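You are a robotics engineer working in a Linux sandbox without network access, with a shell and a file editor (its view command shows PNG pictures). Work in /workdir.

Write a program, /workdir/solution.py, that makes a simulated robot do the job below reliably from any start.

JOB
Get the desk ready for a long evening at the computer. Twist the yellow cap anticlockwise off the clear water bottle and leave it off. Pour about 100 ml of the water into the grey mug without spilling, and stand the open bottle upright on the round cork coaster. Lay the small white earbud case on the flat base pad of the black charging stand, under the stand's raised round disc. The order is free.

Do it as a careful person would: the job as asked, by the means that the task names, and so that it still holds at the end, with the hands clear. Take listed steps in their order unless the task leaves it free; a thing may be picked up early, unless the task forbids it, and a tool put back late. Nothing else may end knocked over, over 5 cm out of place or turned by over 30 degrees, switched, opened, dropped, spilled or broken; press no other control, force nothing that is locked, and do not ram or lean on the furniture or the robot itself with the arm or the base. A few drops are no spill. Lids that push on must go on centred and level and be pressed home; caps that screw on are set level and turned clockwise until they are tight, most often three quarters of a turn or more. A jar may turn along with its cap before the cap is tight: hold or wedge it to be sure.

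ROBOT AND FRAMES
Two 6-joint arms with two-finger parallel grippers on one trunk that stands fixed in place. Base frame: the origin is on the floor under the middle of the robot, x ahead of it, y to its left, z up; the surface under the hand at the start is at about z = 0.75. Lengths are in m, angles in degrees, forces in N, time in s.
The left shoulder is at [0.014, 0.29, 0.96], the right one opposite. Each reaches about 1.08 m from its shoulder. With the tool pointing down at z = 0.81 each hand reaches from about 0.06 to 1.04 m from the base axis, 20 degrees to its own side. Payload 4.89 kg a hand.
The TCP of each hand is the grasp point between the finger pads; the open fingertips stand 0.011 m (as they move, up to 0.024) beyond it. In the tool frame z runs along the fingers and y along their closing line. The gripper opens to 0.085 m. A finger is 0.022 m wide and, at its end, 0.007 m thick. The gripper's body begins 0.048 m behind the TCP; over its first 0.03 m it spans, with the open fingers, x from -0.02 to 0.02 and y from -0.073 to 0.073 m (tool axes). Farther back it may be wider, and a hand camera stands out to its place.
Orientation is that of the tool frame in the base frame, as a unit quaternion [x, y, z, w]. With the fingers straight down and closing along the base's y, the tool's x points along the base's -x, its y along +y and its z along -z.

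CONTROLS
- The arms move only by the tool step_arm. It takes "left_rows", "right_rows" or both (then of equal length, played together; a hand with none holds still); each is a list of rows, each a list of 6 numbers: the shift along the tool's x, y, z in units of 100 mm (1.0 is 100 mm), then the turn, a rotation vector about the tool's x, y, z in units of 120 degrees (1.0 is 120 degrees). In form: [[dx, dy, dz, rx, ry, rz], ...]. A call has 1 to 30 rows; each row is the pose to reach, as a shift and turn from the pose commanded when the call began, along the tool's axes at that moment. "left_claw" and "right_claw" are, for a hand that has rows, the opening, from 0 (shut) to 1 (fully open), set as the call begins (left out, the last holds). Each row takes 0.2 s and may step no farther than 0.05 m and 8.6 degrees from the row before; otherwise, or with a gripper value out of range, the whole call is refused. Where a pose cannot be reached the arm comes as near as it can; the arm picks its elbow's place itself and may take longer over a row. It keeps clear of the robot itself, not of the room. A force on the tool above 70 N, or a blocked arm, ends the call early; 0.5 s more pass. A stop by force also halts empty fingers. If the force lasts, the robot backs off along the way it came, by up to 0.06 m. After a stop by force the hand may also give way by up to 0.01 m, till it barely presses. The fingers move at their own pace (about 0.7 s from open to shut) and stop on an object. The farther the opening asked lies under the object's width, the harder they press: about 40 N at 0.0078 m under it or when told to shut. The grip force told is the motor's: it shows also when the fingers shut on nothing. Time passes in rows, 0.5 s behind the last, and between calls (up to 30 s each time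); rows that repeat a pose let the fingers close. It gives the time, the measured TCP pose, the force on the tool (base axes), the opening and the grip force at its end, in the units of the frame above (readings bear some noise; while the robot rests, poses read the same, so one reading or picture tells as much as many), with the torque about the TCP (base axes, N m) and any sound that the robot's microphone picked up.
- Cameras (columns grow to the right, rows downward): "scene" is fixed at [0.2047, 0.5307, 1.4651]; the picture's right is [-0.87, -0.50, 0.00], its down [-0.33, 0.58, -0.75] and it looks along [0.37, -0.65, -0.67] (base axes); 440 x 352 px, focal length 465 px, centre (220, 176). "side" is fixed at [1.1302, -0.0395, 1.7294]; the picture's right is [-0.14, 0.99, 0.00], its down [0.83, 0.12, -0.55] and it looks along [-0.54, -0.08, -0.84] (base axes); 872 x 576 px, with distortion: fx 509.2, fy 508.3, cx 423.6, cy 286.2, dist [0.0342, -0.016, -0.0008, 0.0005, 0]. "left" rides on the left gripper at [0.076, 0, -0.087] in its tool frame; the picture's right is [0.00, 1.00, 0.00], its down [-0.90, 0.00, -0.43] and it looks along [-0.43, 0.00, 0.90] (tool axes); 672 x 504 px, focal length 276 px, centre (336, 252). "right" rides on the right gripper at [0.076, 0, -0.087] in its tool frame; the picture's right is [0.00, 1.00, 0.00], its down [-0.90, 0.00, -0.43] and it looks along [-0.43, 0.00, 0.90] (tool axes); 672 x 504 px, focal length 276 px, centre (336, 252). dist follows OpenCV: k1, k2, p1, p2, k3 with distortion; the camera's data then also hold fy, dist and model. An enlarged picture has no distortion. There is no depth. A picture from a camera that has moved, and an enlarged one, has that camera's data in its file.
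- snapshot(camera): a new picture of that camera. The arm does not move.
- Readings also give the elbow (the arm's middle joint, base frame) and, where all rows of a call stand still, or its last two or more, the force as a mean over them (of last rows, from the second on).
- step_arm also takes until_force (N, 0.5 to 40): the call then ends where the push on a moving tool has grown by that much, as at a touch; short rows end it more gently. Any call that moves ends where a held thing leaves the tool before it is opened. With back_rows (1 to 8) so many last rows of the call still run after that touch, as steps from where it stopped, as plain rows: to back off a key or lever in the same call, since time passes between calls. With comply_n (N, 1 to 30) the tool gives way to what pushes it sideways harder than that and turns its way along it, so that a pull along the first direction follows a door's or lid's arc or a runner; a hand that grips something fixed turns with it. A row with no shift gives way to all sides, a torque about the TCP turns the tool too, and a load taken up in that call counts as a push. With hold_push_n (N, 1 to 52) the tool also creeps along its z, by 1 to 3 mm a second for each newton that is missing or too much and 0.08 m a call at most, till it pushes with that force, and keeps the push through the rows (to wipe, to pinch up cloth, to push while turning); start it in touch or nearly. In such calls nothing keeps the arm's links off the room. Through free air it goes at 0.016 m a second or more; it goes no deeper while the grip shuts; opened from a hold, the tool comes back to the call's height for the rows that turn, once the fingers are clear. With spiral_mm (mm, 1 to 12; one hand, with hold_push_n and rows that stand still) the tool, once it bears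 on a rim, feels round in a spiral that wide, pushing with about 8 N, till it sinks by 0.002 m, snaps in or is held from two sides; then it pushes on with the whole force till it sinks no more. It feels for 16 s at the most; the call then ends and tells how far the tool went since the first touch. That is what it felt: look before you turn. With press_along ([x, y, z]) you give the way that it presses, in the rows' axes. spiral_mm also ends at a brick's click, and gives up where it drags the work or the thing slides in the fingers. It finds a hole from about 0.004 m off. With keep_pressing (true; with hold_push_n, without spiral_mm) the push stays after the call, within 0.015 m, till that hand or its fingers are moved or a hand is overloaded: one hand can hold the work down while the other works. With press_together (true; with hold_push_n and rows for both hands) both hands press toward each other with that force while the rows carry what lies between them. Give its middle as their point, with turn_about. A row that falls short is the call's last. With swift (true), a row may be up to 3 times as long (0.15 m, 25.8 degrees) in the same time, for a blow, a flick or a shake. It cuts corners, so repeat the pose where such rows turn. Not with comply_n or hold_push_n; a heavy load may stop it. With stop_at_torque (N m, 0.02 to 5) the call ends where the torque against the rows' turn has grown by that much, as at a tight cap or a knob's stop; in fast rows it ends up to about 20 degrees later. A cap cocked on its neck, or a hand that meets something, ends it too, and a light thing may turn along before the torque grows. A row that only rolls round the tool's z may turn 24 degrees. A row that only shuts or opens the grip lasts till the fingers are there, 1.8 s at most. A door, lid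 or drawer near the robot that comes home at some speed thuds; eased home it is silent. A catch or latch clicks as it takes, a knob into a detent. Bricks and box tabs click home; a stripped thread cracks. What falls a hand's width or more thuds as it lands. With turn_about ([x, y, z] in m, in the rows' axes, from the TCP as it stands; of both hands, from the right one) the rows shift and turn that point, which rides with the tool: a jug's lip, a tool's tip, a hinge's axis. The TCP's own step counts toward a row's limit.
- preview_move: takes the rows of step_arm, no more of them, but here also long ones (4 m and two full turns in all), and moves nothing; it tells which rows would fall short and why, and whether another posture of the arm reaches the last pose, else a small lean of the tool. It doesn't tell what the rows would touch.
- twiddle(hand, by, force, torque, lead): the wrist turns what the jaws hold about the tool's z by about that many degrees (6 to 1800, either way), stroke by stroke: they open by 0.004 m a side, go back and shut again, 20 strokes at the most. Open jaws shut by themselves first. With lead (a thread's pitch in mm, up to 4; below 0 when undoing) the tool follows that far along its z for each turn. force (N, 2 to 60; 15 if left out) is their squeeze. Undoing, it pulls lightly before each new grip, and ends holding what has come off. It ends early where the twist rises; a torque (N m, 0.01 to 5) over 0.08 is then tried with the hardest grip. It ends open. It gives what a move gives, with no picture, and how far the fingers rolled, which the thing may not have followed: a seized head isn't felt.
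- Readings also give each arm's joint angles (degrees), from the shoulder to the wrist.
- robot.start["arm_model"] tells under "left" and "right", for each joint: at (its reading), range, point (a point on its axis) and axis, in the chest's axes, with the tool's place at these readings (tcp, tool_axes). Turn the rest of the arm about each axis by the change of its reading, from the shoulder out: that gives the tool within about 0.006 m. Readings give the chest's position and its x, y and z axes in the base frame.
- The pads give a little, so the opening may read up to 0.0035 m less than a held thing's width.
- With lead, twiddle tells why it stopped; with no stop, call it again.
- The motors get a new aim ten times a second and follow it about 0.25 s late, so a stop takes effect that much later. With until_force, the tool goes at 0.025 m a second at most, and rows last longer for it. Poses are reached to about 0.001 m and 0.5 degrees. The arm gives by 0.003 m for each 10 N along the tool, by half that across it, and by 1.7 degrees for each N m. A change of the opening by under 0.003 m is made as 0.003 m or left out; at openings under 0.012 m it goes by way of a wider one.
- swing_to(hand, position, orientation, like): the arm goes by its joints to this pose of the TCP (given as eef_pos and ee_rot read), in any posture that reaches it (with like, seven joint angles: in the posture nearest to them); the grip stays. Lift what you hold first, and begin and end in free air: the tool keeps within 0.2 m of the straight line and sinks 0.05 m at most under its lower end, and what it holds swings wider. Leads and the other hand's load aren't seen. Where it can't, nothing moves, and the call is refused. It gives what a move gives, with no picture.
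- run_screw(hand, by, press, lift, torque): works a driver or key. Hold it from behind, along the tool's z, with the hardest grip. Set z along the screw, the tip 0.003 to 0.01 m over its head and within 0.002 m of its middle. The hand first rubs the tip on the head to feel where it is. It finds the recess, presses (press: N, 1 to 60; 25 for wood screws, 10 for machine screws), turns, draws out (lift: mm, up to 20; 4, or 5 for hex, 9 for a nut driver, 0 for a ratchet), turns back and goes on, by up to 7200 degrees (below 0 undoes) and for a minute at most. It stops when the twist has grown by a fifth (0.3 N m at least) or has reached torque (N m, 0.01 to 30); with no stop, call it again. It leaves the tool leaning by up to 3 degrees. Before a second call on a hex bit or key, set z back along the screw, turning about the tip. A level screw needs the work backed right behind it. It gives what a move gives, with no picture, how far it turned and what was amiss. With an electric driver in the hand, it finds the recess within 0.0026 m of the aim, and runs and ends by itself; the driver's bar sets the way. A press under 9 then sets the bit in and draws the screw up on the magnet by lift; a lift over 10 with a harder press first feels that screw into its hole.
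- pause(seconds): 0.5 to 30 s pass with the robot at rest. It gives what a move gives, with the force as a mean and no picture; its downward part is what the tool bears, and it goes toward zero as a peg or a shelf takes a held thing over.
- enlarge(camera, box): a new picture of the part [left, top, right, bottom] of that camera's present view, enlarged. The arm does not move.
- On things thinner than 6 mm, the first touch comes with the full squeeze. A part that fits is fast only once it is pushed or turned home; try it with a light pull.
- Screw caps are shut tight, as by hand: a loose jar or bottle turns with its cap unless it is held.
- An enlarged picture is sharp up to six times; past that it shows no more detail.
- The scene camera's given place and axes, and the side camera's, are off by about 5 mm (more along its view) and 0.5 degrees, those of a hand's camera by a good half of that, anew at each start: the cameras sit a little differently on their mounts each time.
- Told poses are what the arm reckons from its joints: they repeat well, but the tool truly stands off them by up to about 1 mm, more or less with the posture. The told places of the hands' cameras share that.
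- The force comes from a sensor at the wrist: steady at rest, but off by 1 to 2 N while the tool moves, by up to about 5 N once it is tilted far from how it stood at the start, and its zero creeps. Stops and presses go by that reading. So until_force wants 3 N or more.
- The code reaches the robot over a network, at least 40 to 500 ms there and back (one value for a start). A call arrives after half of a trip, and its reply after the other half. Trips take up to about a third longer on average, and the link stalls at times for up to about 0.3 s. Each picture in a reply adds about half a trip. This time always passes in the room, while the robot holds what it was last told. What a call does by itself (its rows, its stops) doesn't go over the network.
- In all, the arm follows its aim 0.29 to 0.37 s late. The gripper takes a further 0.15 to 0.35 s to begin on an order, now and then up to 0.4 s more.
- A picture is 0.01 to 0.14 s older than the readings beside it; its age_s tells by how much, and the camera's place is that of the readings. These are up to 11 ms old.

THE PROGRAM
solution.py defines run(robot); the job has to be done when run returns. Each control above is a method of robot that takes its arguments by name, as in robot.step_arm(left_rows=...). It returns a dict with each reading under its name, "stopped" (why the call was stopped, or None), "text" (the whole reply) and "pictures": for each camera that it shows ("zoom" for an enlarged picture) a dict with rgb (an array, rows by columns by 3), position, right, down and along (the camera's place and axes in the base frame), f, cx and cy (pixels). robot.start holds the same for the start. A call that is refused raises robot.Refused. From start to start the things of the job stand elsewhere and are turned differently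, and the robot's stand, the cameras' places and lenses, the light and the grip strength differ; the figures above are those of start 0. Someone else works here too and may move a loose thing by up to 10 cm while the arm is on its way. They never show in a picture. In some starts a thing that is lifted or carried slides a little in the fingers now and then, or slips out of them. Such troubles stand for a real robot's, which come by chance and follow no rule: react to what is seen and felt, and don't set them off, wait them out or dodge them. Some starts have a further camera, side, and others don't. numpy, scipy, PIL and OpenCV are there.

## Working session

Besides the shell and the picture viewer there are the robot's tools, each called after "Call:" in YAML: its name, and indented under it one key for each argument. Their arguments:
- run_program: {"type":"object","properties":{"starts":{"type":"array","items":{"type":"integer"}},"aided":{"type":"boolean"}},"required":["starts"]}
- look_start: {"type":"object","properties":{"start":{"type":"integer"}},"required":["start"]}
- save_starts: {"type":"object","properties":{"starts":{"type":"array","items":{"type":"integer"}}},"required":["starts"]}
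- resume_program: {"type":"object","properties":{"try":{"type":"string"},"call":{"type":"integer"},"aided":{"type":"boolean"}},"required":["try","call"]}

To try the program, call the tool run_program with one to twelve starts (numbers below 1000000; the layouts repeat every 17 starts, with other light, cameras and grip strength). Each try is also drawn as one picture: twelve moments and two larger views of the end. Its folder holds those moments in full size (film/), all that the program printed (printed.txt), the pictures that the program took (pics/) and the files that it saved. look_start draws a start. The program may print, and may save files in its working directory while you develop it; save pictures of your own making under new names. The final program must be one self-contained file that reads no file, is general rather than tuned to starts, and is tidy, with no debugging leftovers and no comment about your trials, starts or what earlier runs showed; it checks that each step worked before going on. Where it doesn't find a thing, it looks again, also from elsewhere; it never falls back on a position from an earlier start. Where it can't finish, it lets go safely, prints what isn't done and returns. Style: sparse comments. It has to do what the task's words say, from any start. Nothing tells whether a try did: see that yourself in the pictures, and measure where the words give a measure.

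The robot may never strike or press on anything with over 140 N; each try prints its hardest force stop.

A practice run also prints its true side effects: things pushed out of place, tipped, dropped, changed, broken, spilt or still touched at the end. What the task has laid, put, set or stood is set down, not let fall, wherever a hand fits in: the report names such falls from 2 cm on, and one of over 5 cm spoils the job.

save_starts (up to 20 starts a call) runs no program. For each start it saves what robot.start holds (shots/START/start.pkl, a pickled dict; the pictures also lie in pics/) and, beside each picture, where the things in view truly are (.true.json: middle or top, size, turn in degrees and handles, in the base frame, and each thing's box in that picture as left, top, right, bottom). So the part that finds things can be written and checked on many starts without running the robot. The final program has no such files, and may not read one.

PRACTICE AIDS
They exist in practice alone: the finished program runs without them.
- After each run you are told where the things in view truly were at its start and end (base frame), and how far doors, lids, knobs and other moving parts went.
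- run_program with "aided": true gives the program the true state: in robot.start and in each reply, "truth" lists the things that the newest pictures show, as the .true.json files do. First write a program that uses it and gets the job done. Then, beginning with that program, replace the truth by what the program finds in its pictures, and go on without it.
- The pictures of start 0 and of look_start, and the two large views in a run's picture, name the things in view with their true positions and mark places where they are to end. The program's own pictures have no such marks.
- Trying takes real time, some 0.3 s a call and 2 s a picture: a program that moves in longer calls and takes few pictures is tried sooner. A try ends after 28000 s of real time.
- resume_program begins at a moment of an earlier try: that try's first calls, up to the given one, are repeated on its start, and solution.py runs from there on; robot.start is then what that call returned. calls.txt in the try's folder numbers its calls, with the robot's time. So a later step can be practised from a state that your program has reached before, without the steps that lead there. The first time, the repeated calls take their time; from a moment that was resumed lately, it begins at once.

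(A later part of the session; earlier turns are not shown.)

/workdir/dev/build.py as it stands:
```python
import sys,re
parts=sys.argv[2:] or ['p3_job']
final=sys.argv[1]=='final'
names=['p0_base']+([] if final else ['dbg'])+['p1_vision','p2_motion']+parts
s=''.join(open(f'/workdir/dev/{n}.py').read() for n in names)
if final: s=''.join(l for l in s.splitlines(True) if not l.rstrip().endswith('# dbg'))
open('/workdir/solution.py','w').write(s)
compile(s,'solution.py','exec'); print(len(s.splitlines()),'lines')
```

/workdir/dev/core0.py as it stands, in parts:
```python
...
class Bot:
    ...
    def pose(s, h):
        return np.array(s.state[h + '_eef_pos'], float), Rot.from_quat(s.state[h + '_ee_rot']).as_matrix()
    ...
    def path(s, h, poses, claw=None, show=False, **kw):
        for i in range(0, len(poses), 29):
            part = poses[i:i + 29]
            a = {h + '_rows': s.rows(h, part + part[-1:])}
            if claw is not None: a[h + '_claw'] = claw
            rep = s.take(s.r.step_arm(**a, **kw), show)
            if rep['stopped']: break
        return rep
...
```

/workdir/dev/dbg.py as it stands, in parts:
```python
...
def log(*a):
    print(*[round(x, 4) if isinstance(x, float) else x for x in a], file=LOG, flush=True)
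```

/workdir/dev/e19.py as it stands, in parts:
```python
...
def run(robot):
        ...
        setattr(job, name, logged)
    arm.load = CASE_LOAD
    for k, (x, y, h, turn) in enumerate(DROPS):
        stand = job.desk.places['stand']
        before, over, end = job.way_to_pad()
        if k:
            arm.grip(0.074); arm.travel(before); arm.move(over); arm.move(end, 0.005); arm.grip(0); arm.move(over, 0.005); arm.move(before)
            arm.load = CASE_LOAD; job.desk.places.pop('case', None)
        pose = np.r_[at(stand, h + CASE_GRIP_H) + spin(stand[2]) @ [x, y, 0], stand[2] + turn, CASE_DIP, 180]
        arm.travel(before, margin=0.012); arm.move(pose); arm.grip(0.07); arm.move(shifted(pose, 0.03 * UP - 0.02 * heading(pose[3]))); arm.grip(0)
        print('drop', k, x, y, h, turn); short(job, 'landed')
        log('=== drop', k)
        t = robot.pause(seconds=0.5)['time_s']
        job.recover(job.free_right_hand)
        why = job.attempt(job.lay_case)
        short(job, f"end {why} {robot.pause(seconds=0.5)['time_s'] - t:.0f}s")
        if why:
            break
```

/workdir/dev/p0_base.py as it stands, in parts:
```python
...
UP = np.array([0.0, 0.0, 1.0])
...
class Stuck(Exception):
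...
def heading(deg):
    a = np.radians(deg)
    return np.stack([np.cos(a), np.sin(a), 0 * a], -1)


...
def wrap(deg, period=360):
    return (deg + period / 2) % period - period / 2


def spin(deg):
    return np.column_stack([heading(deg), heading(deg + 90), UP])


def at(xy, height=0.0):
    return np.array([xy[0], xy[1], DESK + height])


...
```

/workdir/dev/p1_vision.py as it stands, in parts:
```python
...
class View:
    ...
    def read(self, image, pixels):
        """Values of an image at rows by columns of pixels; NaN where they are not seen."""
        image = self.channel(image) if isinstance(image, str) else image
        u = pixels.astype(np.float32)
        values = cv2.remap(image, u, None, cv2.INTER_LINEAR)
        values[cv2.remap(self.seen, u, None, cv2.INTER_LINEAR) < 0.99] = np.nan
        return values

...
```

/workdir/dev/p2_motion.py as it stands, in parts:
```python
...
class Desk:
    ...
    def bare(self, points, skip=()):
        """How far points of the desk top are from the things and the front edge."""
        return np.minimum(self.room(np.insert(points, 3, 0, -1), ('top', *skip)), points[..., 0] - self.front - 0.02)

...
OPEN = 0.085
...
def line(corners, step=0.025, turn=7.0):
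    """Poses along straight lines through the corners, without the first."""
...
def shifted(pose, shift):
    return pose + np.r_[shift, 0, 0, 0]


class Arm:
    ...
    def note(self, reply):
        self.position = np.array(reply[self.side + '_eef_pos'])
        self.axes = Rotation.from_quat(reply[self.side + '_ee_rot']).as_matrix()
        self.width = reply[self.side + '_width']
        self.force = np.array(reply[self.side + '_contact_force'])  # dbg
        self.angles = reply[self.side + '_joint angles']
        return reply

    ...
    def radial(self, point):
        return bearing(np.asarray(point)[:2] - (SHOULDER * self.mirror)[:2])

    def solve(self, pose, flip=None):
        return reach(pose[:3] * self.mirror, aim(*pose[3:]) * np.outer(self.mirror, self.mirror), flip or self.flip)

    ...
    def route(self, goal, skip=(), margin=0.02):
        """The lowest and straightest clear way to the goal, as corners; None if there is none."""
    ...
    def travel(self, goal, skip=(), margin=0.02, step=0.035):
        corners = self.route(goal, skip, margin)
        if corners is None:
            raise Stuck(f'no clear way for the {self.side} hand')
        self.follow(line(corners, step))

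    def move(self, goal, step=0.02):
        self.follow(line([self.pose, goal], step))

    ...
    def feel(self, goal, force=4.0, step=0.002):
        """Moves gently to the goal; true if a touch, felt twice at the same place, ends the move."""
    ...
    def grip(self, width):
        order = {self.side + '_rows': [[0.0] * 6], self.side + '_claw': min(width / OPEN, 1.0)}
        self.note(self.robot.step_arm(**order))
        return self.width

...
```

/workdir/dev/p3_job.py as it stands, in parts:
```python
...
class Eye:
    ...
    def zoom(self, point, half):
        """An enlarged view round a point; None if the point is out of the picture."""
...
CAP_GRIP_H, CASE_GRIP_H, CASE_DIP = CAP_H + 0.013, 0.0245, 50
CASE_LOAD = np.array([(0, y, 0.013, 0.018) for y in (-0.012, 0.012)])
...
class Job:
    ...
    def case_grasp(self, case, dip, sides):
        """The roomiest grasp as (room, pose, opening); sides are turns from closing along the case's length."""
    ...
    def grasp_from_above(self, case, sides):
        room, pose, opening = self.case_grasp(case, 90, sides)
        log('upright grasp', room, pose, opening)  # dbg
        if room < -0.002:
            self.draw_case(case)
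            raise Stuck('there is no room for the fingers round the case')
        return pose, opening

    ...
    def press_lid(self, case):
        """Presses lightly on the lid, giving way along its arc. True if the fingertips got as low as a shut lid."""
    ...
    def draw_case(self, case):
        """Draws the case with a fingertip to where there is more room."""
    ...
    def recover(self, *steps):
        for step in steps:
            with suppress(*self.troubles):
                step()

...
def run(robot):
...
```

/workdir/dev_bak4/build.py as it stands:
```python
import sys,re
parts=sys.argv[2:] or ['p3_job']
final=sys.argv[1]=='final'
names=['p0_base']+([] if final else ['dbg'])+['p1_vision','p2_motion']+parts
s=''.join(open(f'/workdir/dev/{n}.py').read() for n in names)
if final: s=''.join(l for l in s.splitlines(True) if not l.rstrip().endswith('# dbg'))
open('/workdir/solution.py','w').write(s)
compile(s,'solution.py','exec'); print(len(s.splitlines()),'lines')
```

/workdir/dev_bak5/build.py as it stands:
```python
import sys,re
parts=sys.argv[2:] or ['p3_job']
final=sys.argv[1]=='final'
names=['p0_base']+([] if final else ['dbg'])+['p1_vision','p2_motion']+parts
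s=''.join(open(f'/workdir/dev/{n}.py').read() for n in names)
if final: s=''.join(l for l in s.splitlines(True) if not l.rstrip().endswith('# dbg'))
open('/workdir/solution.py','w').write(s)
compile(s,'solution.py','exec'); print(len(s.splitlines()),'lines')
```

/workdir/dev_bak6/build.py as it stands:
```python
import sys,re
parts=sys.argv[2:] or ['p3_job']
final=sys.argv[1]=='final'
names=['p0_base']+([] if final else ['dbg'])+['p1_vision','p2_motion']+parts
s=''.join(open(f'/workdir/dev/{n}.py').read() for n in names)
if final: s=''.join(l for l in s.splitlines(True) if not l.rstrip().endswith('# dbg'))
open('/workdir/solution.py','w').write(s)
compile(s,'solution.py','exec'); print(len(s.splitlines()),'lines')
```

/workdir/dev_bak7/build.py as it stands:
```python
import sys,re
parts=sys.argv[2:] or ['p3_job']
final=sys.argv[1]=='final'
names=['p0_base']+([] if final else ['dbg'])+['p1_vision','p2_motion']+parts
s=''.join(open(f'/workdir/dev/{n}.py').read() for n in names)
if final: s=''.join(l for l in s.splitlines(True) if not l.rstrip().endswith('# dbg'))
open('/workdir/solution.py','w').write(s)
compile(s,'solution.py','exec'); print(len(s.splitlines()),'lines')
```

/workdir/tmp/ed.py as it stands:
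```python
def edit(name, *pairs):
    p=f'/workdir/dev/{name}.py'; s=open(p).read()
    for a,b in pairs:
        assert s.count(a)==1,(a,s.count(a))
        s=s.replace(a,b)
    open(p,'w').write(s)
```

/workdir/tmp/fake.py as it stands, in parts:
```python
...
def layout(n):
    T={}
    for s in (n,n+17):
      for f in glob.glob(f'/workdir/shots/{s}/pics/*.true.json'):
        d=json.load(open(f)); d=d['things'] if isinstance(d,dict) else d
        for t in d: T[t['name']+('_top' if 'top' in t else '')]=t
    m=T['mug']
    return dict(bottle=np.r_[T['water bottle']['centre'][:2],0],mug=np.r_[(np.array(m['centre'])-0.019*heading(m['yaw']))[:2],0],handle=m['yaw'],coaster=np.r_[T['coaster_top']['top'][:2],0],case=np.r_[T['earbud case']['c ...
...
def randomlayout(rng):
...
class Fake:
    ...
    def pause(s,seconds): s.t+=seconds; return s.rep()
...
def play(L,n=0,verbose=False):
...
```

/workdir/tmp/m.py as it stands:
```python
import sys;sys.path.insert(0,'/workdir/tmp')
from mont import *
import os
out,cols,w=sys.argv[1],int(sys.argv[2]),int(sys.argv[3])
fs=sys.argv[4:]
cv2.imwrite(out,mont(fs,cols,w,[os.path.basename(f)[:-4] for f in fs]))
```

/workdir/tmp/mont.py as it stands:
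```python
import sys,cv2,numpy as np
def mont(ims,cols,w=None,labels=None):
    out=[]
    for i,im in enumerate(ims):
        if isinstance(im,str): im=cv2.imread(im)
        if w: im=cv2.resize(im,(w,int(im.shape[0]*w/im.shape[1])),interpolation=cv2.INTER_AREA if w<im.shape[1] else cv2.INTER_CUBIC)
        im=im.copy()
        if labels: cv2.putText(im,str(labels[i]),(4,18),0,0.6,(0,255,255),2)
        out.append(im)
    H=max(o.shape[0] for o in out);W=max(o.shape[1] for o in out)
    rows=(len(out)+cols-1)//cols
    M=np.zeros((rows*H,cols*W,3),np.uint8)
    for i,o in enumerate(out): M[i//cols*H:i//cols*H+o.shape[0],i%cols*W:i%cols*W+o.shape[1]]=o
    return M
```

View /workdir/tmp/a.png

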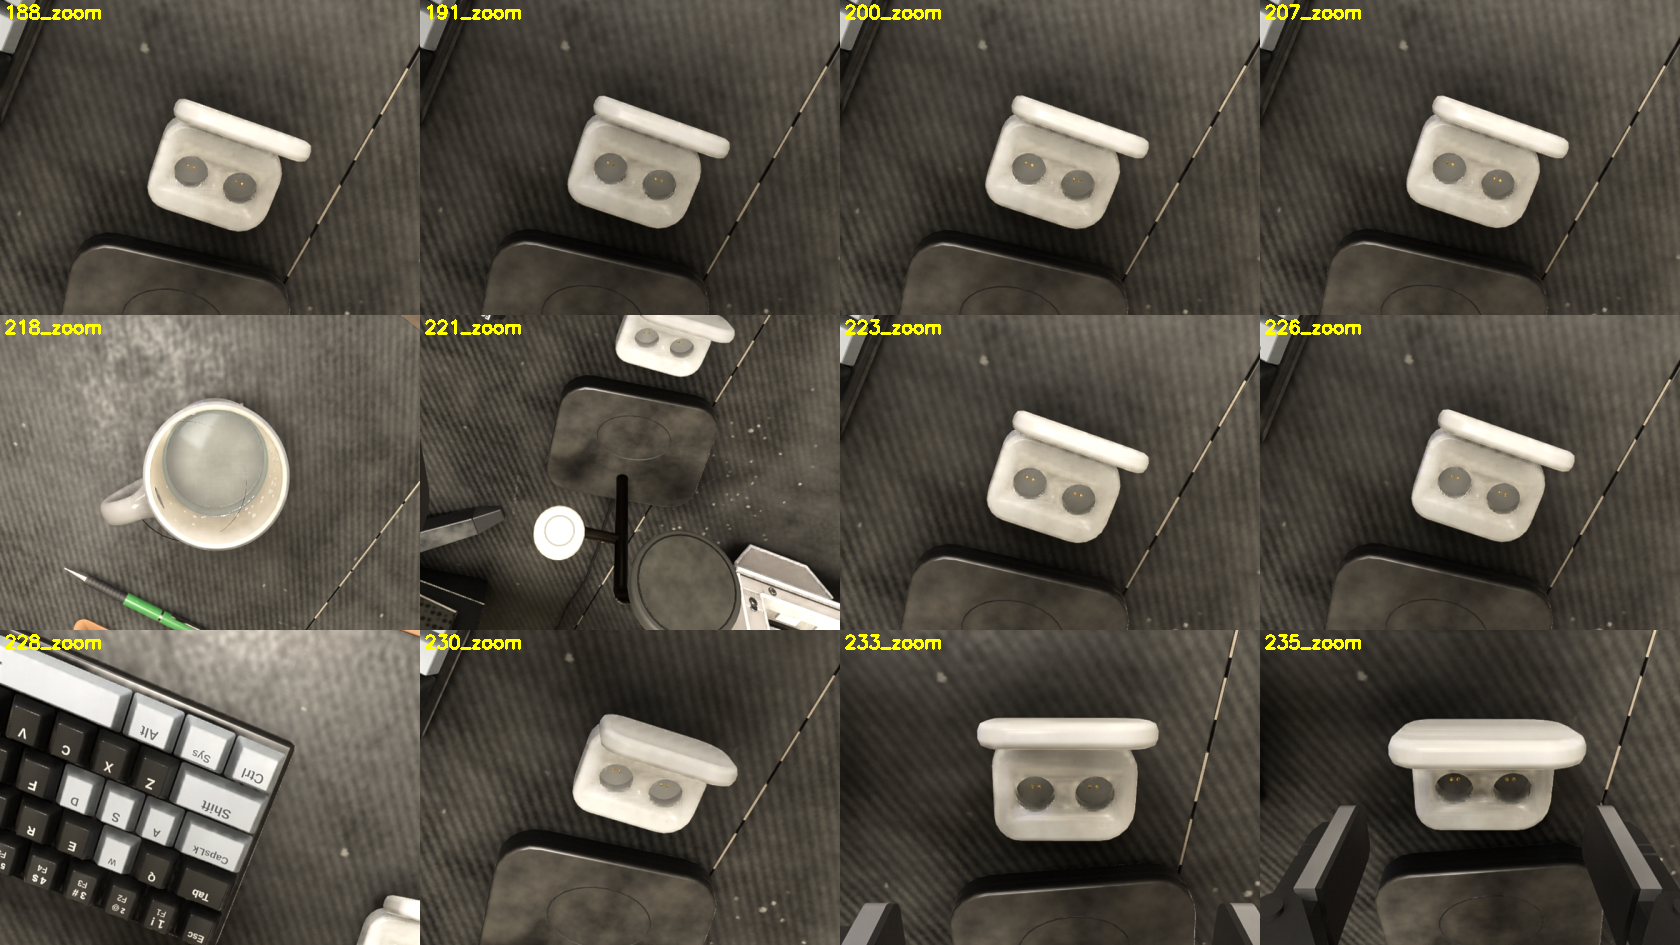

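```bash
cd /workdir && cat > tmp/fix4.py <<'EOF'
import sys; sys.path.insert(0,'/workdir/tmp')
from ed import edit
edit('p3_job',
 ('''        for tries in range(4):
            case = self.desk.places['case']
''','''        for remedy in (self.pinch_case, self.press_lid, self.draw_case) * 3:
            case = self.desk.places['case']
'''),
 ('''            if seen is None and tries % 2 == 0:
                self.recover(lambda: (self.draw_case if tries else self.pinch_case)(case))
            elif self.press_lid(case) and seen is not None:
                return
''','''            if seen is None:
                with suppress(Stuck):
                    remedy(case)
            elif self.eye.look == 'case on edge' or self.press_lid(case):
                return
'''),
 ('''        if room < -0.002:
''','''        if room < 0.002:
'''),
 ('''        if len(shifts) and arm.feel(way[-1], 4, 0.003):
''','''        if len(shifts) and arm.feel(shifted(way[-1], -0.008 * UP), 4, 0.003):
'''))
EOF
grep -n "seen is None and not tries" -B12 -A6 dev_bak7/p3_job.py | head -5; python3 tmp/fix4.py && python3 dev/build.py dev && cat > tmp/t38.py <<'EOF'
from fake import *
import re
src_play=play
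rooms=[]
old=Job.case_grasp
def cg(s,case,dip,sides):
    r=old(s,case,dip,sides)
    if dip==90: rooms.append(round(float(r[0]),4))
    return r
Job.case_grasp=cg
for n in range(17): 
    k=len(rooms); ok,t=play(layout(n),n); print(n,ok,rooms[k:],end='; ')
print()
for k in range(40):
    j=len(rooms); ok,t=play(randomlayout(np.random.default_rng(k)),k%17); print(k,int(ok),rooms[j:],end='; ')
EOF
cd tmp && timeout 560 python3 t38.py
```

```text
641-    def shut_case(self):
642-        """Makes sure that a case which has slid or slipped is shut."""
643-        for tries in range(3):
644-            case = self.desk.places['case']
645-            if not self.eye.go('case', case):
1627 lines
0 True []; 1 True [0.0198]; 2 True []; 3 False [0.0013, 0.0013, 0.0013, 0.0013, 0.0013, 0.0013]; 4 True []; 5 True [0.0095]; 6 True []; 7 True []; 8 True []; 9 True []; 10 True []; 11 True [0.0198]; 12 True []; 13 True [0.0196]; 14 True []; 15 True []; 16 True [0.0154]; 
0 1 [0.0196]; 1 1 []; 2 1 []; 3 1 [0.0184]; 4 1 []; 5 1 [0.0081]; 6 1 []; 7 1 [0.0063]; 8 1 []; 9 1 []; 10 1 []; 11 1 []; 12 1 []; 13 1 []; 14 1 [0.0196]; 15 1 []; 16 1 []; 17 1 []; 18 1 []; 19 1 []; 20 1 []; 21 1 [0.006]; 22 1 []; 23 1 [0.0197]; 24 1 []; 25 1 []; 26 1 []; 27 1 []; 28 1 []; 29 1 []; 30 1 []; 31 1 [0.0173]; 32 1 []; 33 1 []; 34 1 []; 35 1 [0.0195]; 36 1 []; 37 1 []; 38 1 [0.0199]; 39 1 [0.0188]; 
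```

```bash
cd /workdir && cat > tmp/fix5.py <<'EOF'
import sys; sys.path.insert(0,'/workdir/tmp')
from ed import edit
edit('p3_job',
 ('''        if room < 0.002:
''','''        if room < -0.002 or self.right.route(shifted(pose, 0.1 * UP)) is None:
'''),
 ('''            elif self.eye.look == 'case on edge' or self.press_lid(case):
''','''            elif self.press_lid(case) or self.eye.look == 'case on edge':
'''))
EOF
python3 tmp/fix5.py; sed -i "s/        if why:/        if why or robot.pause(seconds=0.5)['time_s'] > 2500:/" dev/e19.py; cp dev/e19.py dev/e19a.py; echo "DROPS = [(-0.065, 0, 0.057, 0), (-0.045, 0, 0.044, 0), (-0.037, 0, 0.04, 10), (-0.025, 0, 0.036, -10), (-0.06, 0, 0.057, 35)]" >> dev/e19a.py; python3 dev/build.py dev p3_job st e19a
```

```text
1695 lines
```

Call:
resume_program:
  try: "052_start139"
  call: 146
  aided: true

```text
start 139: the program crashed; ended at 292 s after 1 calls; force stops 0; side effects: none; picture: runs/055_start139/film.png
truly, at the start (base frame, m): water bottle middle [0.47, 0.054, 0.856], turned 143.0 degrees; mug middle [0.57, -0.126, 0.797], turned -38.0 degrees; coaster top [0.494, 0.166, 0.756], turned 87.0 degrees; earbud case middle [0.795, -0.076, 0.758], turned 112.0 degrees; charging stand base pad top [0.947, -0.024, 0.767], turned -79.0 degrees; lid middle [0.47, 0.054, 0.96], turned 143.0 degrees; yellow pencil middle [0.742, 0.448, 0.828], turned -86.0 degrees; blue pencil middle [0.729, 0.449, 0.819], turned -86.0 degrees; blue phone middle [0.722, 0.155, 0.754], turned 11.0 degrees; pen pot middle [0.728, 0.435, 0.799], turned -90.0 degrees; coaster middle [0.494, 0.166, 0.753], turned 87.0 degrees; desk lamp middle [0.646, 0.542, 0.955], turned 85.0 degrees; buckle watch strap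 middle [0.723, 0.018, 0.752], turned to 0.9 degrees (shut -20.0, open 75.0); pen middle [0.683, -0.1, 0.755], turned -88.0 degrees; desk lamp plug middle [0.735, 0.626, 0.9], turned -11.0 degrees
truly, at the end (base frame, m): water bottle middle [0.496, 0.165, 0.862], turned 148.0 degrees; mug middle [0.57, -0.126, 0.797], turned -38.0 degrees; coaster top [0.494, 0.166, 0.756], turned 87.0 degrees; earbud case middle [0.876, -0.03, 0.758], turned 104.0 degrees; charging stand base pad top [0.947, -0.024, 0.767], turned -79.0 degrees; earbud case lid middle [0.876, -0.03, 0.771], turned to -0.0 degrees (shut 0.0, open 105.0); phone charging disc middle [0.947, 0.005, 0.881], turned to -0.0 degrees (shut 0.0, open 73.0); charging stand middle [0.961, -0.022, 0.817], turned -79.0 degrees; escape key middle [0.885, -0.149, 0.779], slid to -0.0 (shut 0.0, open 0.004); tab key middle [0.866, -0.153, 0.778], slid to -0.0 (shut 0.0, open 0.004); caps lock key middle [0.847, -0.154, 0.777], slid to -0.0 (shut 0.0, open 0.004); control key middle [0.809, -0.148, 0.776], slid to -0.0 (shut 0.0, open 0.004); shift key middle [0.827, -0.158, 0.776], slid to -0.0 (shut 0.0, open 0.004); one key middle [0.884, -0.168, 0.779], slid to -0.0 (shut 0.0, open 0.004); letter q key middle [0.865, -0.176, 0.778], slid to -0.0 (shut 0.0, open 0.004); letter a key middle [0.845, -0.18, 0.777], slid to -0.0 (shut 0.0, open 0.004)
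truly, parts that move: buckle watch strap turns from -20 (shut) to 75 (open) degrees: 0.9 at the start, 0.9 to 0.9 on the way, 0.9 at the end; earbud case lid turns from 0 (shut) to 105 (open) degrees: 0.1 at the start, -0 to 0.1 on the way, -0 at the end; space bar slides from 0 (shut) to 4 (open) mm: -0 at the start, -0 to -0 on the way, -0 at the end; alt key slides from 0 (shut) to 4 (open) mm: -0 at the start, -0 to -0 on the way, -0 at the end; long watch strap turns from -20 (shut) to 75 (open) degrees: 0.8 at the start, 0.8 to 0.8 on the way, 0.8 at the end; system key slides from 0 (shut) to 4 (open) mm: -0 at the start, -0 to -0 on the way, -0 at the end; letter v key slides from 0 (shut) to 4 (open) mm: -0 at the start, -0 to -0 on the way, -0 at the end; letter c key slides from 0 (shut) to 4 (open) mm: -0 at the start, -0 to -0 on the way, -0 at the end
Traceback (most recent call last):
  File "solution.py", line 1686, in run
    arm.travel(before, margin=0.012); arm.move(pose); arm.grip(0.07); arm.move(shifted(pose, 0.03 * UP - 0.02 * heading(pose[3]))); arm.grip(0)
    ~~~~~~~~~~^^^^^^^^^^^^^^^^^^^^^^
  File "solution.py", line 781, in travel
    self.follow(line(corners, step))
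    ~~~~~~~~~~~^^^^^^^^^^^^^^^^^^^^^
  File "solution.py", line 801, in follow
    raise Stuck(f"the {self.side} hand stopped: {reply['stopped'] or 'it fell short'}")
<run_path>.Stuck: the right hand stopped: stopped in row 13 (right hand): the held thing left the tool; the commanded pose is now the measured one
```

```bash
cd /workdir && python3 - <<'EOF'
p='/workdir/dev/e19.py'; s=open(p).read()
a=s.index("        if k:\n"); b=s.index("        print('drop'")
s=s[:a]+'''        pose = np.r_[at(stand, h + CASE_GRIP_H) + spin(stand[2]) @ [x, y, 0], stand[2] + turn, CASE_DIP, 180]
        try:
            if k:
                arm.grip(0.074); arm.travel(before); arm.move(over); arm.move(end, 0.005); arm.grip(0)
                arm.load = CASE_LOAD; job.desk.places.pop('case', None)
                arm.move(over, 0.005); arm.move(before)
            arm.travel(before, margin=0.012)
            if x < -0.09: arm.move(shifted(pose, 0.02 * UP))
            arm.move(pose); arm.grip(OPEN); arm.move(shifted(pose, 0.05 * UP - 0.03 * heading(pose[3]))); arm.grip(0); arm.move(shifted(pose, 0.03 * UP))
        except Stuck as e:
            print('natural:', str(e)[:90])
'''+s[b:]
s=s.replace("; arm.move(shifted(pose, 0.03 * UP))\n","; arm.position = pose[:3]; arm.rest = lambda s: None\n")
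s=s.replace("        job.recover(job.free_right_hand)\n","        arm.note(robot.pause(seconds=0.5)); arm.__dict__.pop('rest', None)\n        job.recover(job.free_right_hand)\n")
open(p,'w').write(s)
EOF
cp dev/e19.py dev/e19a.py; echo "DROPS = [(-0.065, 0, 0.057, 0), (-0.045, 0, 0.044, 0), (-0.037, 0, 0.04, 10), (-0.025, 0, 0.036, -10), (-0.06, 0, 0.057, 35)]" >> dev/e19a.py; python3 dev/build.py dev p3_job st e19a
```

```text
1702 lines
```

Call:
resume_program:
  try: "052_start139"
  call: 146
  aided: true

```text
start 139: the program ran to its end; ended at 385 s after 55 calls; force stops 0; side effects: none; picture: runs/056_start139/film.png
truly, at the start (base frame, m): water bottle middle [0.47, 0.054, 0.856], turned 143.0 degrees; mug middle [0.57, -0.126, 0.797], turned -38.0 degrees; coaster top [0.494, 0.166, 0.756], turned 87.0 degrees; earbud case middle [0.795, -0.076, 0.758], turned 112.0 degrees; charging stand base pad top [0.947, -0.024, 0.767], turned -79.0 degrees; lid middle [0.47, 0.054, 0.96], turned 143.0 degrees; yellow pencil middle [0.742, 0.448, 0.828], turned -86.0 degrees; blue pencil middle [0.729, 0.449, 0.819], turned -86.0 degrees; blue phone middle [0.722, 0.155, 0.754], turned 11.0 degrees; pen pot middle [0.728, 0.435, 0.799], turned -90.0 degrees; coaster middle [0.494, 0.166, 0.753], turned 87.0 degrees; desk lamp middle [0.646, 0.542, 0.955], turned 85.0 degrees; buckle watch strap middle [0.723, 0.018, 0.752], turned to 0.9 degrees (shut -20.0, open 75.0); pen middle [0.683, -0.1, 0.755], turned -88.0 degrees; desk lamp plug middle [0.735, 0.626, 0.9], turned -11.0 degrees
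truly, at the end (base frame, m): water bottle middle [0.496, 0.165, 0.862], turned 148.0 degrees; mug middle [0.57, -0.126, 0.797], turned -38.0 degrees; coaster top [0.494, 0.166, 0.756], turned 87.0 degrees; earbud case middle [0.865, 0.005, 0.758], turned 94.0 degrees; charging stand base pad top [0.947, -0.024, 0.767], turned -79.0 degrees; phone charging disc middle [0.947, 0.005, 0.881], turned to -0.0 degrees (shut 0.0, open 73.0); earbud case lid middle [0.865, 0.004, 0.771], turned to -0.0 degrees (shut 0.0, open 105.0); charging stand middle [0.961, -0.022, 0.817], turned -79.0 degrees; escape key middle [0.885, -0.149, 0.779], slid to -0.0 (shut 0.0, open 0.004); tab key middle [0.866, -0.153, 0.778], slid to -0.0 (shut 0.0, open 0.004); caps lock key middle [0.847, -0.154, 0.777], slid to -0.0 (shut 0.0, open 0.004); smart watch middle [0.725, -0.035, 0.755], turned 2.0 degrees; buckle watch strap middle [0.723, 0.018, 0.752], turned to 0.9 degrees (shut -20.0, open 75.0); control key middle [0.809, -0.148, 0.776], slid to -0.0 (shut 0.0, open 0.004); shift key middle [0.827, -0.158, 0.776], slid to -0.0 (shut 0.0, open 0.004); one key middle [0.884, -0.168, 0.779], slid to -0.0 (shut 0.0, open 0.004)
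truly, parts that move: buckle watch strap turns from -20 (shut) to 75 (open) degrees: 0.9 at the start, 0.9 to 0.9 on the way, 0.9 at the end; earbud case lid turns from 0 (shut) to 105 (open) degrees: 0.1 at the start, -0 to 0.1 on the way, -0 at the end; space bar slides from 0 (shut) to 4 (open) mm: -0 at the start, -0 to -0 on the way, -0 at the end; alt key slides from 0 (shut) to 4 (open) mm: -0 at the start, -0 to -0 on the way, -0 at the end; long watch strap turns from -20 (shut) to 75 (open) degrees: 0.8 at the start, 0.8 to 0.8 on the way, 0.8 at the end; system key slides from 0 (shut) to 4 (open) mm: -0 at the start, -0 to -0 on the way, -0 at the end; letter v key slides from 0 (shut) to 4 (open) mm: -0 at the start, -0 to -0 on the way, -0 at the end; letter c key slides from 0 (shut) to 4 (open) mm: -0 at the start, -0 to -0 on the way, -0 at the end
natural: the right hand stopped: stopped in row 13 (right hand): the held thing left the tool; the 
drop 0 -0.065 0 0.057 0
   landed tilt 0 [0.877, -0.039, 0.758] 95.0 lid -0.0
   press_lid True tilt 0 [0.877, -0.039, 0.758] 95.0 lid -0.0
   draw_case None tilt 0 [0.865, 0.005, 0.758] 94.0 lid -0.0
   move_case_clear stuck: there is no room for the fingers round the case
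   draw_case None tilt 0 [0.865, 0.005, 0.758] 94.0 lid -0.0
   move_case_clear stuck: there is no room for the fingers round the case
   end the desk could not be looked over 91s tilt 0 [0.865, 0.005, 0.758] 94.0 lid -0.0
```

```bash
cd /workdir && grep -v "^stand\|^seam" runs/056_start139/log.txt | sed 's/; the commanded pose[a-z ,'"'"']*//' | cut -c1-230 | head -n 60
```

```text
stopped right stopped in row 13 (right hand): the held thing left the tool[  0.8649  -0.0392   0.8309  11.      50.     180.    ] [  0.8655  -0.0398   0.8315  11.      50.     180.    ] [-0.5 -0.2 -0.8] 0.0319
=== drop 0
glance case [ 0.8649 -0.0393] [  0.8775  -0.0395 -83.8949] case
open case [  0.8775  -0.0395 -83.8949] [  0.8775  -0.0395 -83.8949] [  0.8649  -0.0393 101.    ]
stopped right stopped in row 18 (right hand): the force on the tool changed by as much as was asked[  0.882   -0.0366   0.801   24.9597  75.     180.    ] [  0.8816  -0.0376   0.7915  24.9597  75.     180.    ] [0.3 0.4 1. ] 0.0
pressed [0.0045 0.0029 0.051 ] [0.3 0.4 1. ]
glance mug [ 0.556 -0.116] [ 0.557  -0.1161  0.    ] mug
glance stand [ 0.947 -0.024] [ 0.9506 -0.0251 11.3637] puck
on pad [ 0.8722 -0.042   0.78  ] [ 0.9506 -0.0251 11.3637]
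glance case [ 0.8775 -0.0395] [  0.8786  -0.0396 -85.5894] case
slanted grasp -0.0154 [  0.8756  -0.0398   0.7745   4.4106  50.     180.    ]
upright grasp -0.0024 [  0.8786  -0.0396   0.7745   4.4106  90.     180.    ] 0.074
stopped right stopped in row 16 (right hand): the force on the tool changed by as much as was asked[  0.8829  -0.0375   0.8012  24.926   75.     180.    ] [  0.8827  -0.0377   0.7835  24.926   75.     180.    ] [0.4 0.6 0.7] 0.0
stopped right stopped in row 3 (right hand): the force on the tool changed by as much as was asked[  0.8825  -0.0378   0.8012  24.926   75.     180.    ] [  0.8827  -0.0377   0.7835  24.926   75.     180.    ] [0.1 0.6 0.9] 0.0
touch [-0.0168  0.0628  0.    ] [-0.0002 -0.0001  0.0097] [0.1 0.6 0.9]
drawn [-0.0177  0.062   0.0096] [-0.4 -1.5  4.5]
trouble there is no room for the fingers round the case
glance mug [ 0.557  -0.1161] [ 0.5568 -0.1161  0.    ] mug
glance stand [ 0.9506 -0.0251] [ 0.9504 -0.0249 11.3488] puck
on pad [ 0.8597 -0.0005  0.78  ] [ 0.9504 -0.0249 11.3488]
glance case [0.8618 0.0232] [  0.8657   0.0037 -85.4697] case
slanted grasp -0.0155 [  0.8627   0.0034   0.7745   4.5303  50.     180.    ]
upright grasp -1.0002 [  0.8657   0.0037   0.7745   4.5303  90.     180.    ] 0.074
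trouble there is no room for the fingers round the case
trouble the desk could not be looked over
trouble the desk could not be looked over
trouble the desk could not be looked over
trouble the desk could not be looked over
```

```bash
cd /workdir && cat > tmp/fix6.py <<'EOF'
import sys; sys.path.insert(0,'/workdir/tmp')
from ed import edit
edit('p0_base',("from itertools import product, zip_longest","from itertools import product, takewhile, zip_longest"))
edit('p2_motion',
 ('''        self.follow(line([self.pose, goal], step))

    def follow''','''        """Goes straight towards the goal, as far as the arm reaches."""
        if any(self.solve(pose) is None for pose in line([self.pose, goal], step)): log('MOVE CUT', self.pose, goal)  # dbg
        self.follow(list(takewhile(self.solve, line([self.pose, goal], step))))

    def follow'''))
edit('p3_job',
 ('''    def grasp_from_above(self, case, sides):
        room, pose, opening = self.case_grasp(case, 90, sides)
        log('upright grasp', room, pose, opening)  # dbg
        if room < -0.002 or self.right.route(shifted(pose, 0.1 * UP)) is None:
            self.draw_case(case)
            raise Stuck('there is no room for the fingers round the case')
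        return pose, opening
''','''    def grasp_from_above(self, case, sides, dips=(90,)):
        """The steepest grasp that has room, as (pose, opening). Failing that, the case is drawn aside."""
        for least, dip in product((0, -0.002), dips):
            room, pose, opening = self.case_grasp(case, dip, sides)
            log('upright grasp', room, pose, opening)  # dbg
            if room > least and self.right.route(shifted(pose, 0.1 * UP)):
                return pose, opening
        self.draw_case(case)
        raise Stuck('there is no room for the fingers round the case')
'''),
 ("self.grasp_from_above(case, (0, 90, 180, 270))","self.grasp_from_above(case, (0, 90, 180, 270), (90, 77, 65))"),
 ("pose[3] + wrap(place[2] - case[2], 180), 90, 180]","pose[3] + wrap(place[2] - case[2], 180), pose[4:]]"),
 ('''            shift = shifts[sum(self.desk.bare(at(case) + k * shifts, ('case',)) for k in (0.5, 0.75, 1)).argmax()]
''','''            room = sum(np.minimum(self.desk.bare(at(case) + k * shifts, ('case',)), 0.04) for k in (0.5, 0.75, 1))
            shift = shifts[np.argmax(room - 0.2 * shifts @ heading(arm.radial(case)))]
'''))
EOF
python3 tmp/fix6.py; python3 dev/build.py dev p3_job st e19a
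```

```text
1707 lines
```

Call:
resume_program:
  try: "052_start139"
  call: 146
  aided: true

```text
start 139: the program ran to its end; ended at 1221 s after 587 calls; force stops 0; side effects: none; picture: runs/057_start139/film.png
truly, at the start (base frame, m): water bottle middle [0.47, 0.054, 0.856], turned 143.0 degrees; mug middle [0.57, -0.126, 0.797], turned -38.0 degrees; coaster top [0.494, 0.166, 0.756], turned 87.0 degrees; earbud case middle [0.795, -0.076, 0.758], turned 112.0 degrees; charging stand base pad top [0.947, -0.024, 0.767], turned -79.0 degrees; lid middle [0.47, 0.054, 0.96], turned 143.0 degrees; yellow pencil middle [0.742, 0.448, 0.828], turned -86.0 degrees; blue pencil middle [0.729, 0.449, 0.819], turned -86.0 degrees; blue phone middle [0.722, 0.155, 0.754], turned 11.0 degrees; pen pot middle [0.728, 0.435, 0.799], turned -90.0 degrees; coaster middle [0.494, 0.166, 0.753], turned 87.0 degrees; desk lamp middle [0.646, 0.542, 0.955], turned 85.0 degrees; buckle watch strap middle [0.723, 0.018, 0.752], turned to 0.9 degrees (shut -20.0, open 75.0); pen middle [0.683, -0.1, 0.755], turned -88.0 degrees; desk lamp plug middle [0.735, 0.626, 0.9], turned -11.0 degrees
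truly, at the end (base frame, m): water bottle middle [0.496, 0.165, 0.862], turned 148.0 degrees; mug middle [0.57, -0.126, 0.797], turned -38.0 degrees; coaster top [0.494, 0.166, 0.756], turned 87.0 degrees; earbud case middle [0.66, -0.246, 0.772], turned 106.0 degrees; charging stand base pad top [0.947, -0.024, 0.767], turned -79.0 degrees; computer plug middle [0.823, 0.609, 1.36], turned -11.0 degrees
truly, parts that move: buckle watch strap turns from -20 (shut) to 75 (open) degrees: 0.9 at the start, 0.9 to 0.9 on the way, 0.9 at the end; earbud case lid turns from 0 (shut) to 105 (open) degrees: 0.1 at the start, -0 to 105 on the way, 17 at the end; space bar slides from 0 (shut) to 4 (open) mm: -0 at the start, -0 to -0 on the way, -0 at the end; alt key slides from 0 (shut) to 4 (open) mm: -0 at the start, -0 to -0 on the way, -0 at the end; long watch strap turns from -20 (shut) to 75 (open) degrees: 0.8 at the start, 0.8 to 0.8 on the way, 0.8 at the end; system key slides from 0 (shut) to 4 (open) mm: -0 at the start, -0 to -0 on the way, -0 at the end; letter v key slides from 0 (shut) to 4 (open) mm: -0 at the start, -0 to -0 on the way, -0 at the end; letter c key slides from 0 (shut) to 4 (open) mm: -0 at the start, -0 to -0 on the way, -0 at the end
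natural: the right hand stopped: stopped in row 13 (right hand): the held thing left the tool; the 
drop 0 -0.065 0 0.057 0
   landed tilt 0 [0.877, -0.039, 0.758] 95.0 lid -0.0
   press_lid True tilt 0 [0.877, -0.039, 0.758] 95.0 lid -0.0
   move_case_clear None tilt 0 [0.602, 0.081, 0.758] 133.0 lid -0.0
   end None 92s tilt 0 [0.952, -0.025, 0.775] 101.0 lid []
drop 1 -0.045 0 0.044 0
   landed tilt 90 [0.867, -0.032, 0.772] 81.0 lid 0.0
   tip_case_over stuck: there is no free spot for the case
   fold_case_down None tilt 90 [0.721, -0.219, 0.772] 107.0 lid -0.0
   press_lid False tilt 90 [0.721, -0.219, 0.772] 107.0 lid 0.0
   tip_case_over None tilt 0 [0.624, -0.279, 0.758] 105.0 lid -0.0
   end None 163s tilt 0 [0.951, -0.026, 0.775] 101.0 lid []
drop 2 -0.037 0 0.04 10
   landed tilt 28 [0.9, -0.04, 0.767] 101.0 lid -0.0
   draw_case None tilt 0 [0.888, -0.043, 0.758] 102.0 lid 0.1
   pinch_case stuck: there is no room for the fingers round the case
   press_lid True tilt 0 [0.888, -0.043, 0.758] 102.0 lid -0.0
   move_case_clear None tilt 0 [0.743, -0.22, 0.758] 107.0 lid -0.0
   end None 104s tilt 0 [0.948, -0.026, 0.775] 101.0 lid []
drop 3 -0.025 0 0.036 -10
   landed tilt 0 [0.948, -0.029, 0.775] 91.0 lid -0.0
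   draw_case stuck: there is no room over the case
   pinch_case stuck: there is no room over the case
   end None 20s tilt 0 [0.948, -0.029, 0.775] 91.0 lid []
drop 4 -0.06 0 0.057 35
   landed tilt 0 [0.874, -0.022, 0.758] 154.0 lid -0.0
   press_lid True tilt 0 [0.874, -0.022, 0.758] 154.0 lid -0.0
   move_case_clear None tilt 0 [0.601, -0.261, 0.758] 147.0 lid -0.0
   fold_case_down None tilt 90 [0.662, -0.245, 0.772] 106.0 lid 102.6
   pinch_case None tilt 90 [0.661, -0.246, 0.772] 106.0 lid 105.0
   press_lid True tilt 90 [0.66, -0.246, 0.772] 106.0 lid 17.0
   end the case was not found 456s tilt 90 [0.66, -0.246, 0.772] 106.0 lid []
```

```bash
cd /workdir && sed -n '/=== drop 4/,$p' runs/057_start139/log.txt | grep -v "^stand\|^seam" | sed 's/; the commanded pose[a-z ,'"'"']*//; s/stopped in row//; s/(right hand): the force on the tool changed by as much as was asked//' | cut -c1-170 | sed -n 10,48p; grep -c "MOVE CUT" runs/057_start139/log.txt; cat > tmp/t39.py <<'EOF'
import sys,glob,re
R=sys.argv[1]; Z=sorted(glob.glob(R+'/pics/*zoom.png'),key=lambda f:int(re.findall(r'(\d+)_zoom',f)[0]))
print(len(Z)); a,b=int(sys.argv[2]),int(sys.argv[3])
import subprocess; subprocess.run(['python3','/workdir/tmp/m.py','/workdir/tmp/a.png','6','290']+Z[a:b])
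EOF
n=$(sed -n '/=== drop 4/,$p' runs/057_start139/log.txt | sed -n '/^pressed/,$p' | tac | sed '/^pressed/q' | grep -c "^glance"); echo $n; python3 tmp/t39.py runs/057_start139 -$((n+7)) -$((n-5))
```

```text
slanted grasp -0.0156 [  0.8745  -0.0255   0.7745  63.5821  50.     180.    ]
upright grasp 0.0045 [  0.8759  -0.0228   0.7745 -26.4179  90.     180.    ] 0.06
upright grasp 0.0083 [  0.8732  -0.0214   0.7745 -26.4179  77.     180.    ] 0.06
case held 0.044
stopped right  12 [  0.6     -0.26     0.7811 -33.4956  77.     180.    ] [  0.6     -0.26     0.7665 -33.4956  77.     180.    ] [-0.6 -0.2 -0.2] 0.044
stopped right  3 [  0.6     -0.26     0.781  -33.4956  77.     180.    ] [  0.6     -0.26     0.7665 -33.4956  77.     180.    ] [ 0.  -0.4  0. ] 0.044
put case [-0.     -0.      0.0065] [ 0.  -0.4  0. ] 0.044
glance case [ 0.6  -0.26] [  0.6018  -0.2621 -32.9825] case
slanted grasp 0.0196 [  0.6001  -0.2647   0.7745  57.0175  50.     180.    ]
case held 0.058
trouble the case slid in the fingers
stroke [0. 0. 0.] [-0.0006  0.0009  0.0596] [-0.1  0.2 -0.7]
stopped right  6 [  0.6806  -0.2397   0.8263  16.1892  50.     180.    ] [  0.68    -0.24     0.7695  16.1892  50.     180.    ] [-0.5  0.2  0.1] 0.058
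stopped right  3 [  0.68    -0.2401   0.8261  16.1892  50.     180.    ] [  0.68    -0.24     0.7695  16.1892  50.     180.    ] [-0.2  0.4  0.7] 0.058
fold [  0.68    -0.24     0.7745  16.1892  50.     180.    ] [-0.     -0.0001  0.0516]
stopped right  5 [  0.6744  -0.2412   0.8271  16.1892  50.     180.    ] [  0.6685  -0.2434   0.8241  16.1892  50.     180.    ] [-0.3  0.1  2.2] 0.058
stopped right  3 [  0.6735  -0.2412   0.827   16.1892  50.     180.    ] [  0.6685  -0.2434   0.8241  16.1892  50.     180.    ] [0.1 0.5 2.7] 0.058
stroke [-0.9603 -0.2788 -0.    ] [-0.0065 -0.0012  0.0525] [0.1 0.5 2.7]
stopped right  2 [  0.6741  -0.2412   0.8269  16.1892  50.     180.    ] [  0.6735  -0.2412   0.7695  16.1892  50.     180.    ] [-0.1  0.4  1.2] 0.058
stopped right  3 [  0.6743  -0.2412   0.827   16.1892  50.     180.    ] [  0.6735  -0.2412   0.7695  16.1892  50.     180.    ] [0.2 0.7 0.2] 0.058
fold [  0.68    -0.24     0.7745  16.1892  50.     180.    ] [-0.0057 -0.0012  0.0525]
stopped right  4 [  0.6879  -0.2371   0.8242  16.1892  50.     180.    ] [  0.705   -0.2323   0.805   16.1892  50.     180.    ] [-0.4 -0.2  0.4] 0.058
stopped right  3 [  0.6876  -0.2371   0.8243  16.1892  50.     180.    ] [  0.705   -0.2323   0.805   16.1892  50.     180.    ] [-0.3  0.3  0.5] 0.058
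stroke [0.9603 0.2788 0.    ] [0.0076 0.0029 0.0498] [-0.3  0.3  0.5]
stopped right  2 [  0.687   -0.2375   0.8246  16.1892  50.     180.    ] [  0.6876  -0.2371   0.7695  16.1892  50.     180.    ] [0.  0.3 0.6] 0.058
stopped right  3 [  0.687   -0.2375   0.8246  16.1892  50.     180.    ] [  0.6876  -0.2371   0.7695  16.1892  50.     180.    ] [-0.7  0.3  0.4] 0.058
fold [  0.68    -0.24     0.7745  16.1892  50.     180.    ] [0.007  0.0025 0.0501]
glance case [ 0.687  -0.2375] None
open case None [ 0.6811 -0.239   0.776 ] [  0.687   -0.2375 106.1892]
upright grasp 0.0191 [  0.6811  -0.239    0.7745 106.1892  90.     180.    ] 0.06
pinched 0.0595
glance case [ 0.6811 -0.239 ] [  0.697   -0.2382 -73.8951] case
open case [  0.697   -0.2382 -73.8951] [  0.697   -0.2382 -73.8951] [  0.6811  -0.239  106.1892]
pressed [-0.0002  0.0007  0.0392] [-0.8  0.2 -0.2]
glance mug [ 0.5571 -0.1159] [ 0.5572 -0.1159  0.    ] mug
glance stand [ 0.9504 -0.0247] [ 0.9507 -0.0248 11.2916] puck
on pad None [ 0.9507 -0.0248 11.2916]
glance case [ 0.697  -0.2382] [  0.6659  -0.2455 -73.972 ] case on edge
glance case [ 0.6659 -0.2455] None
0
70
127
```

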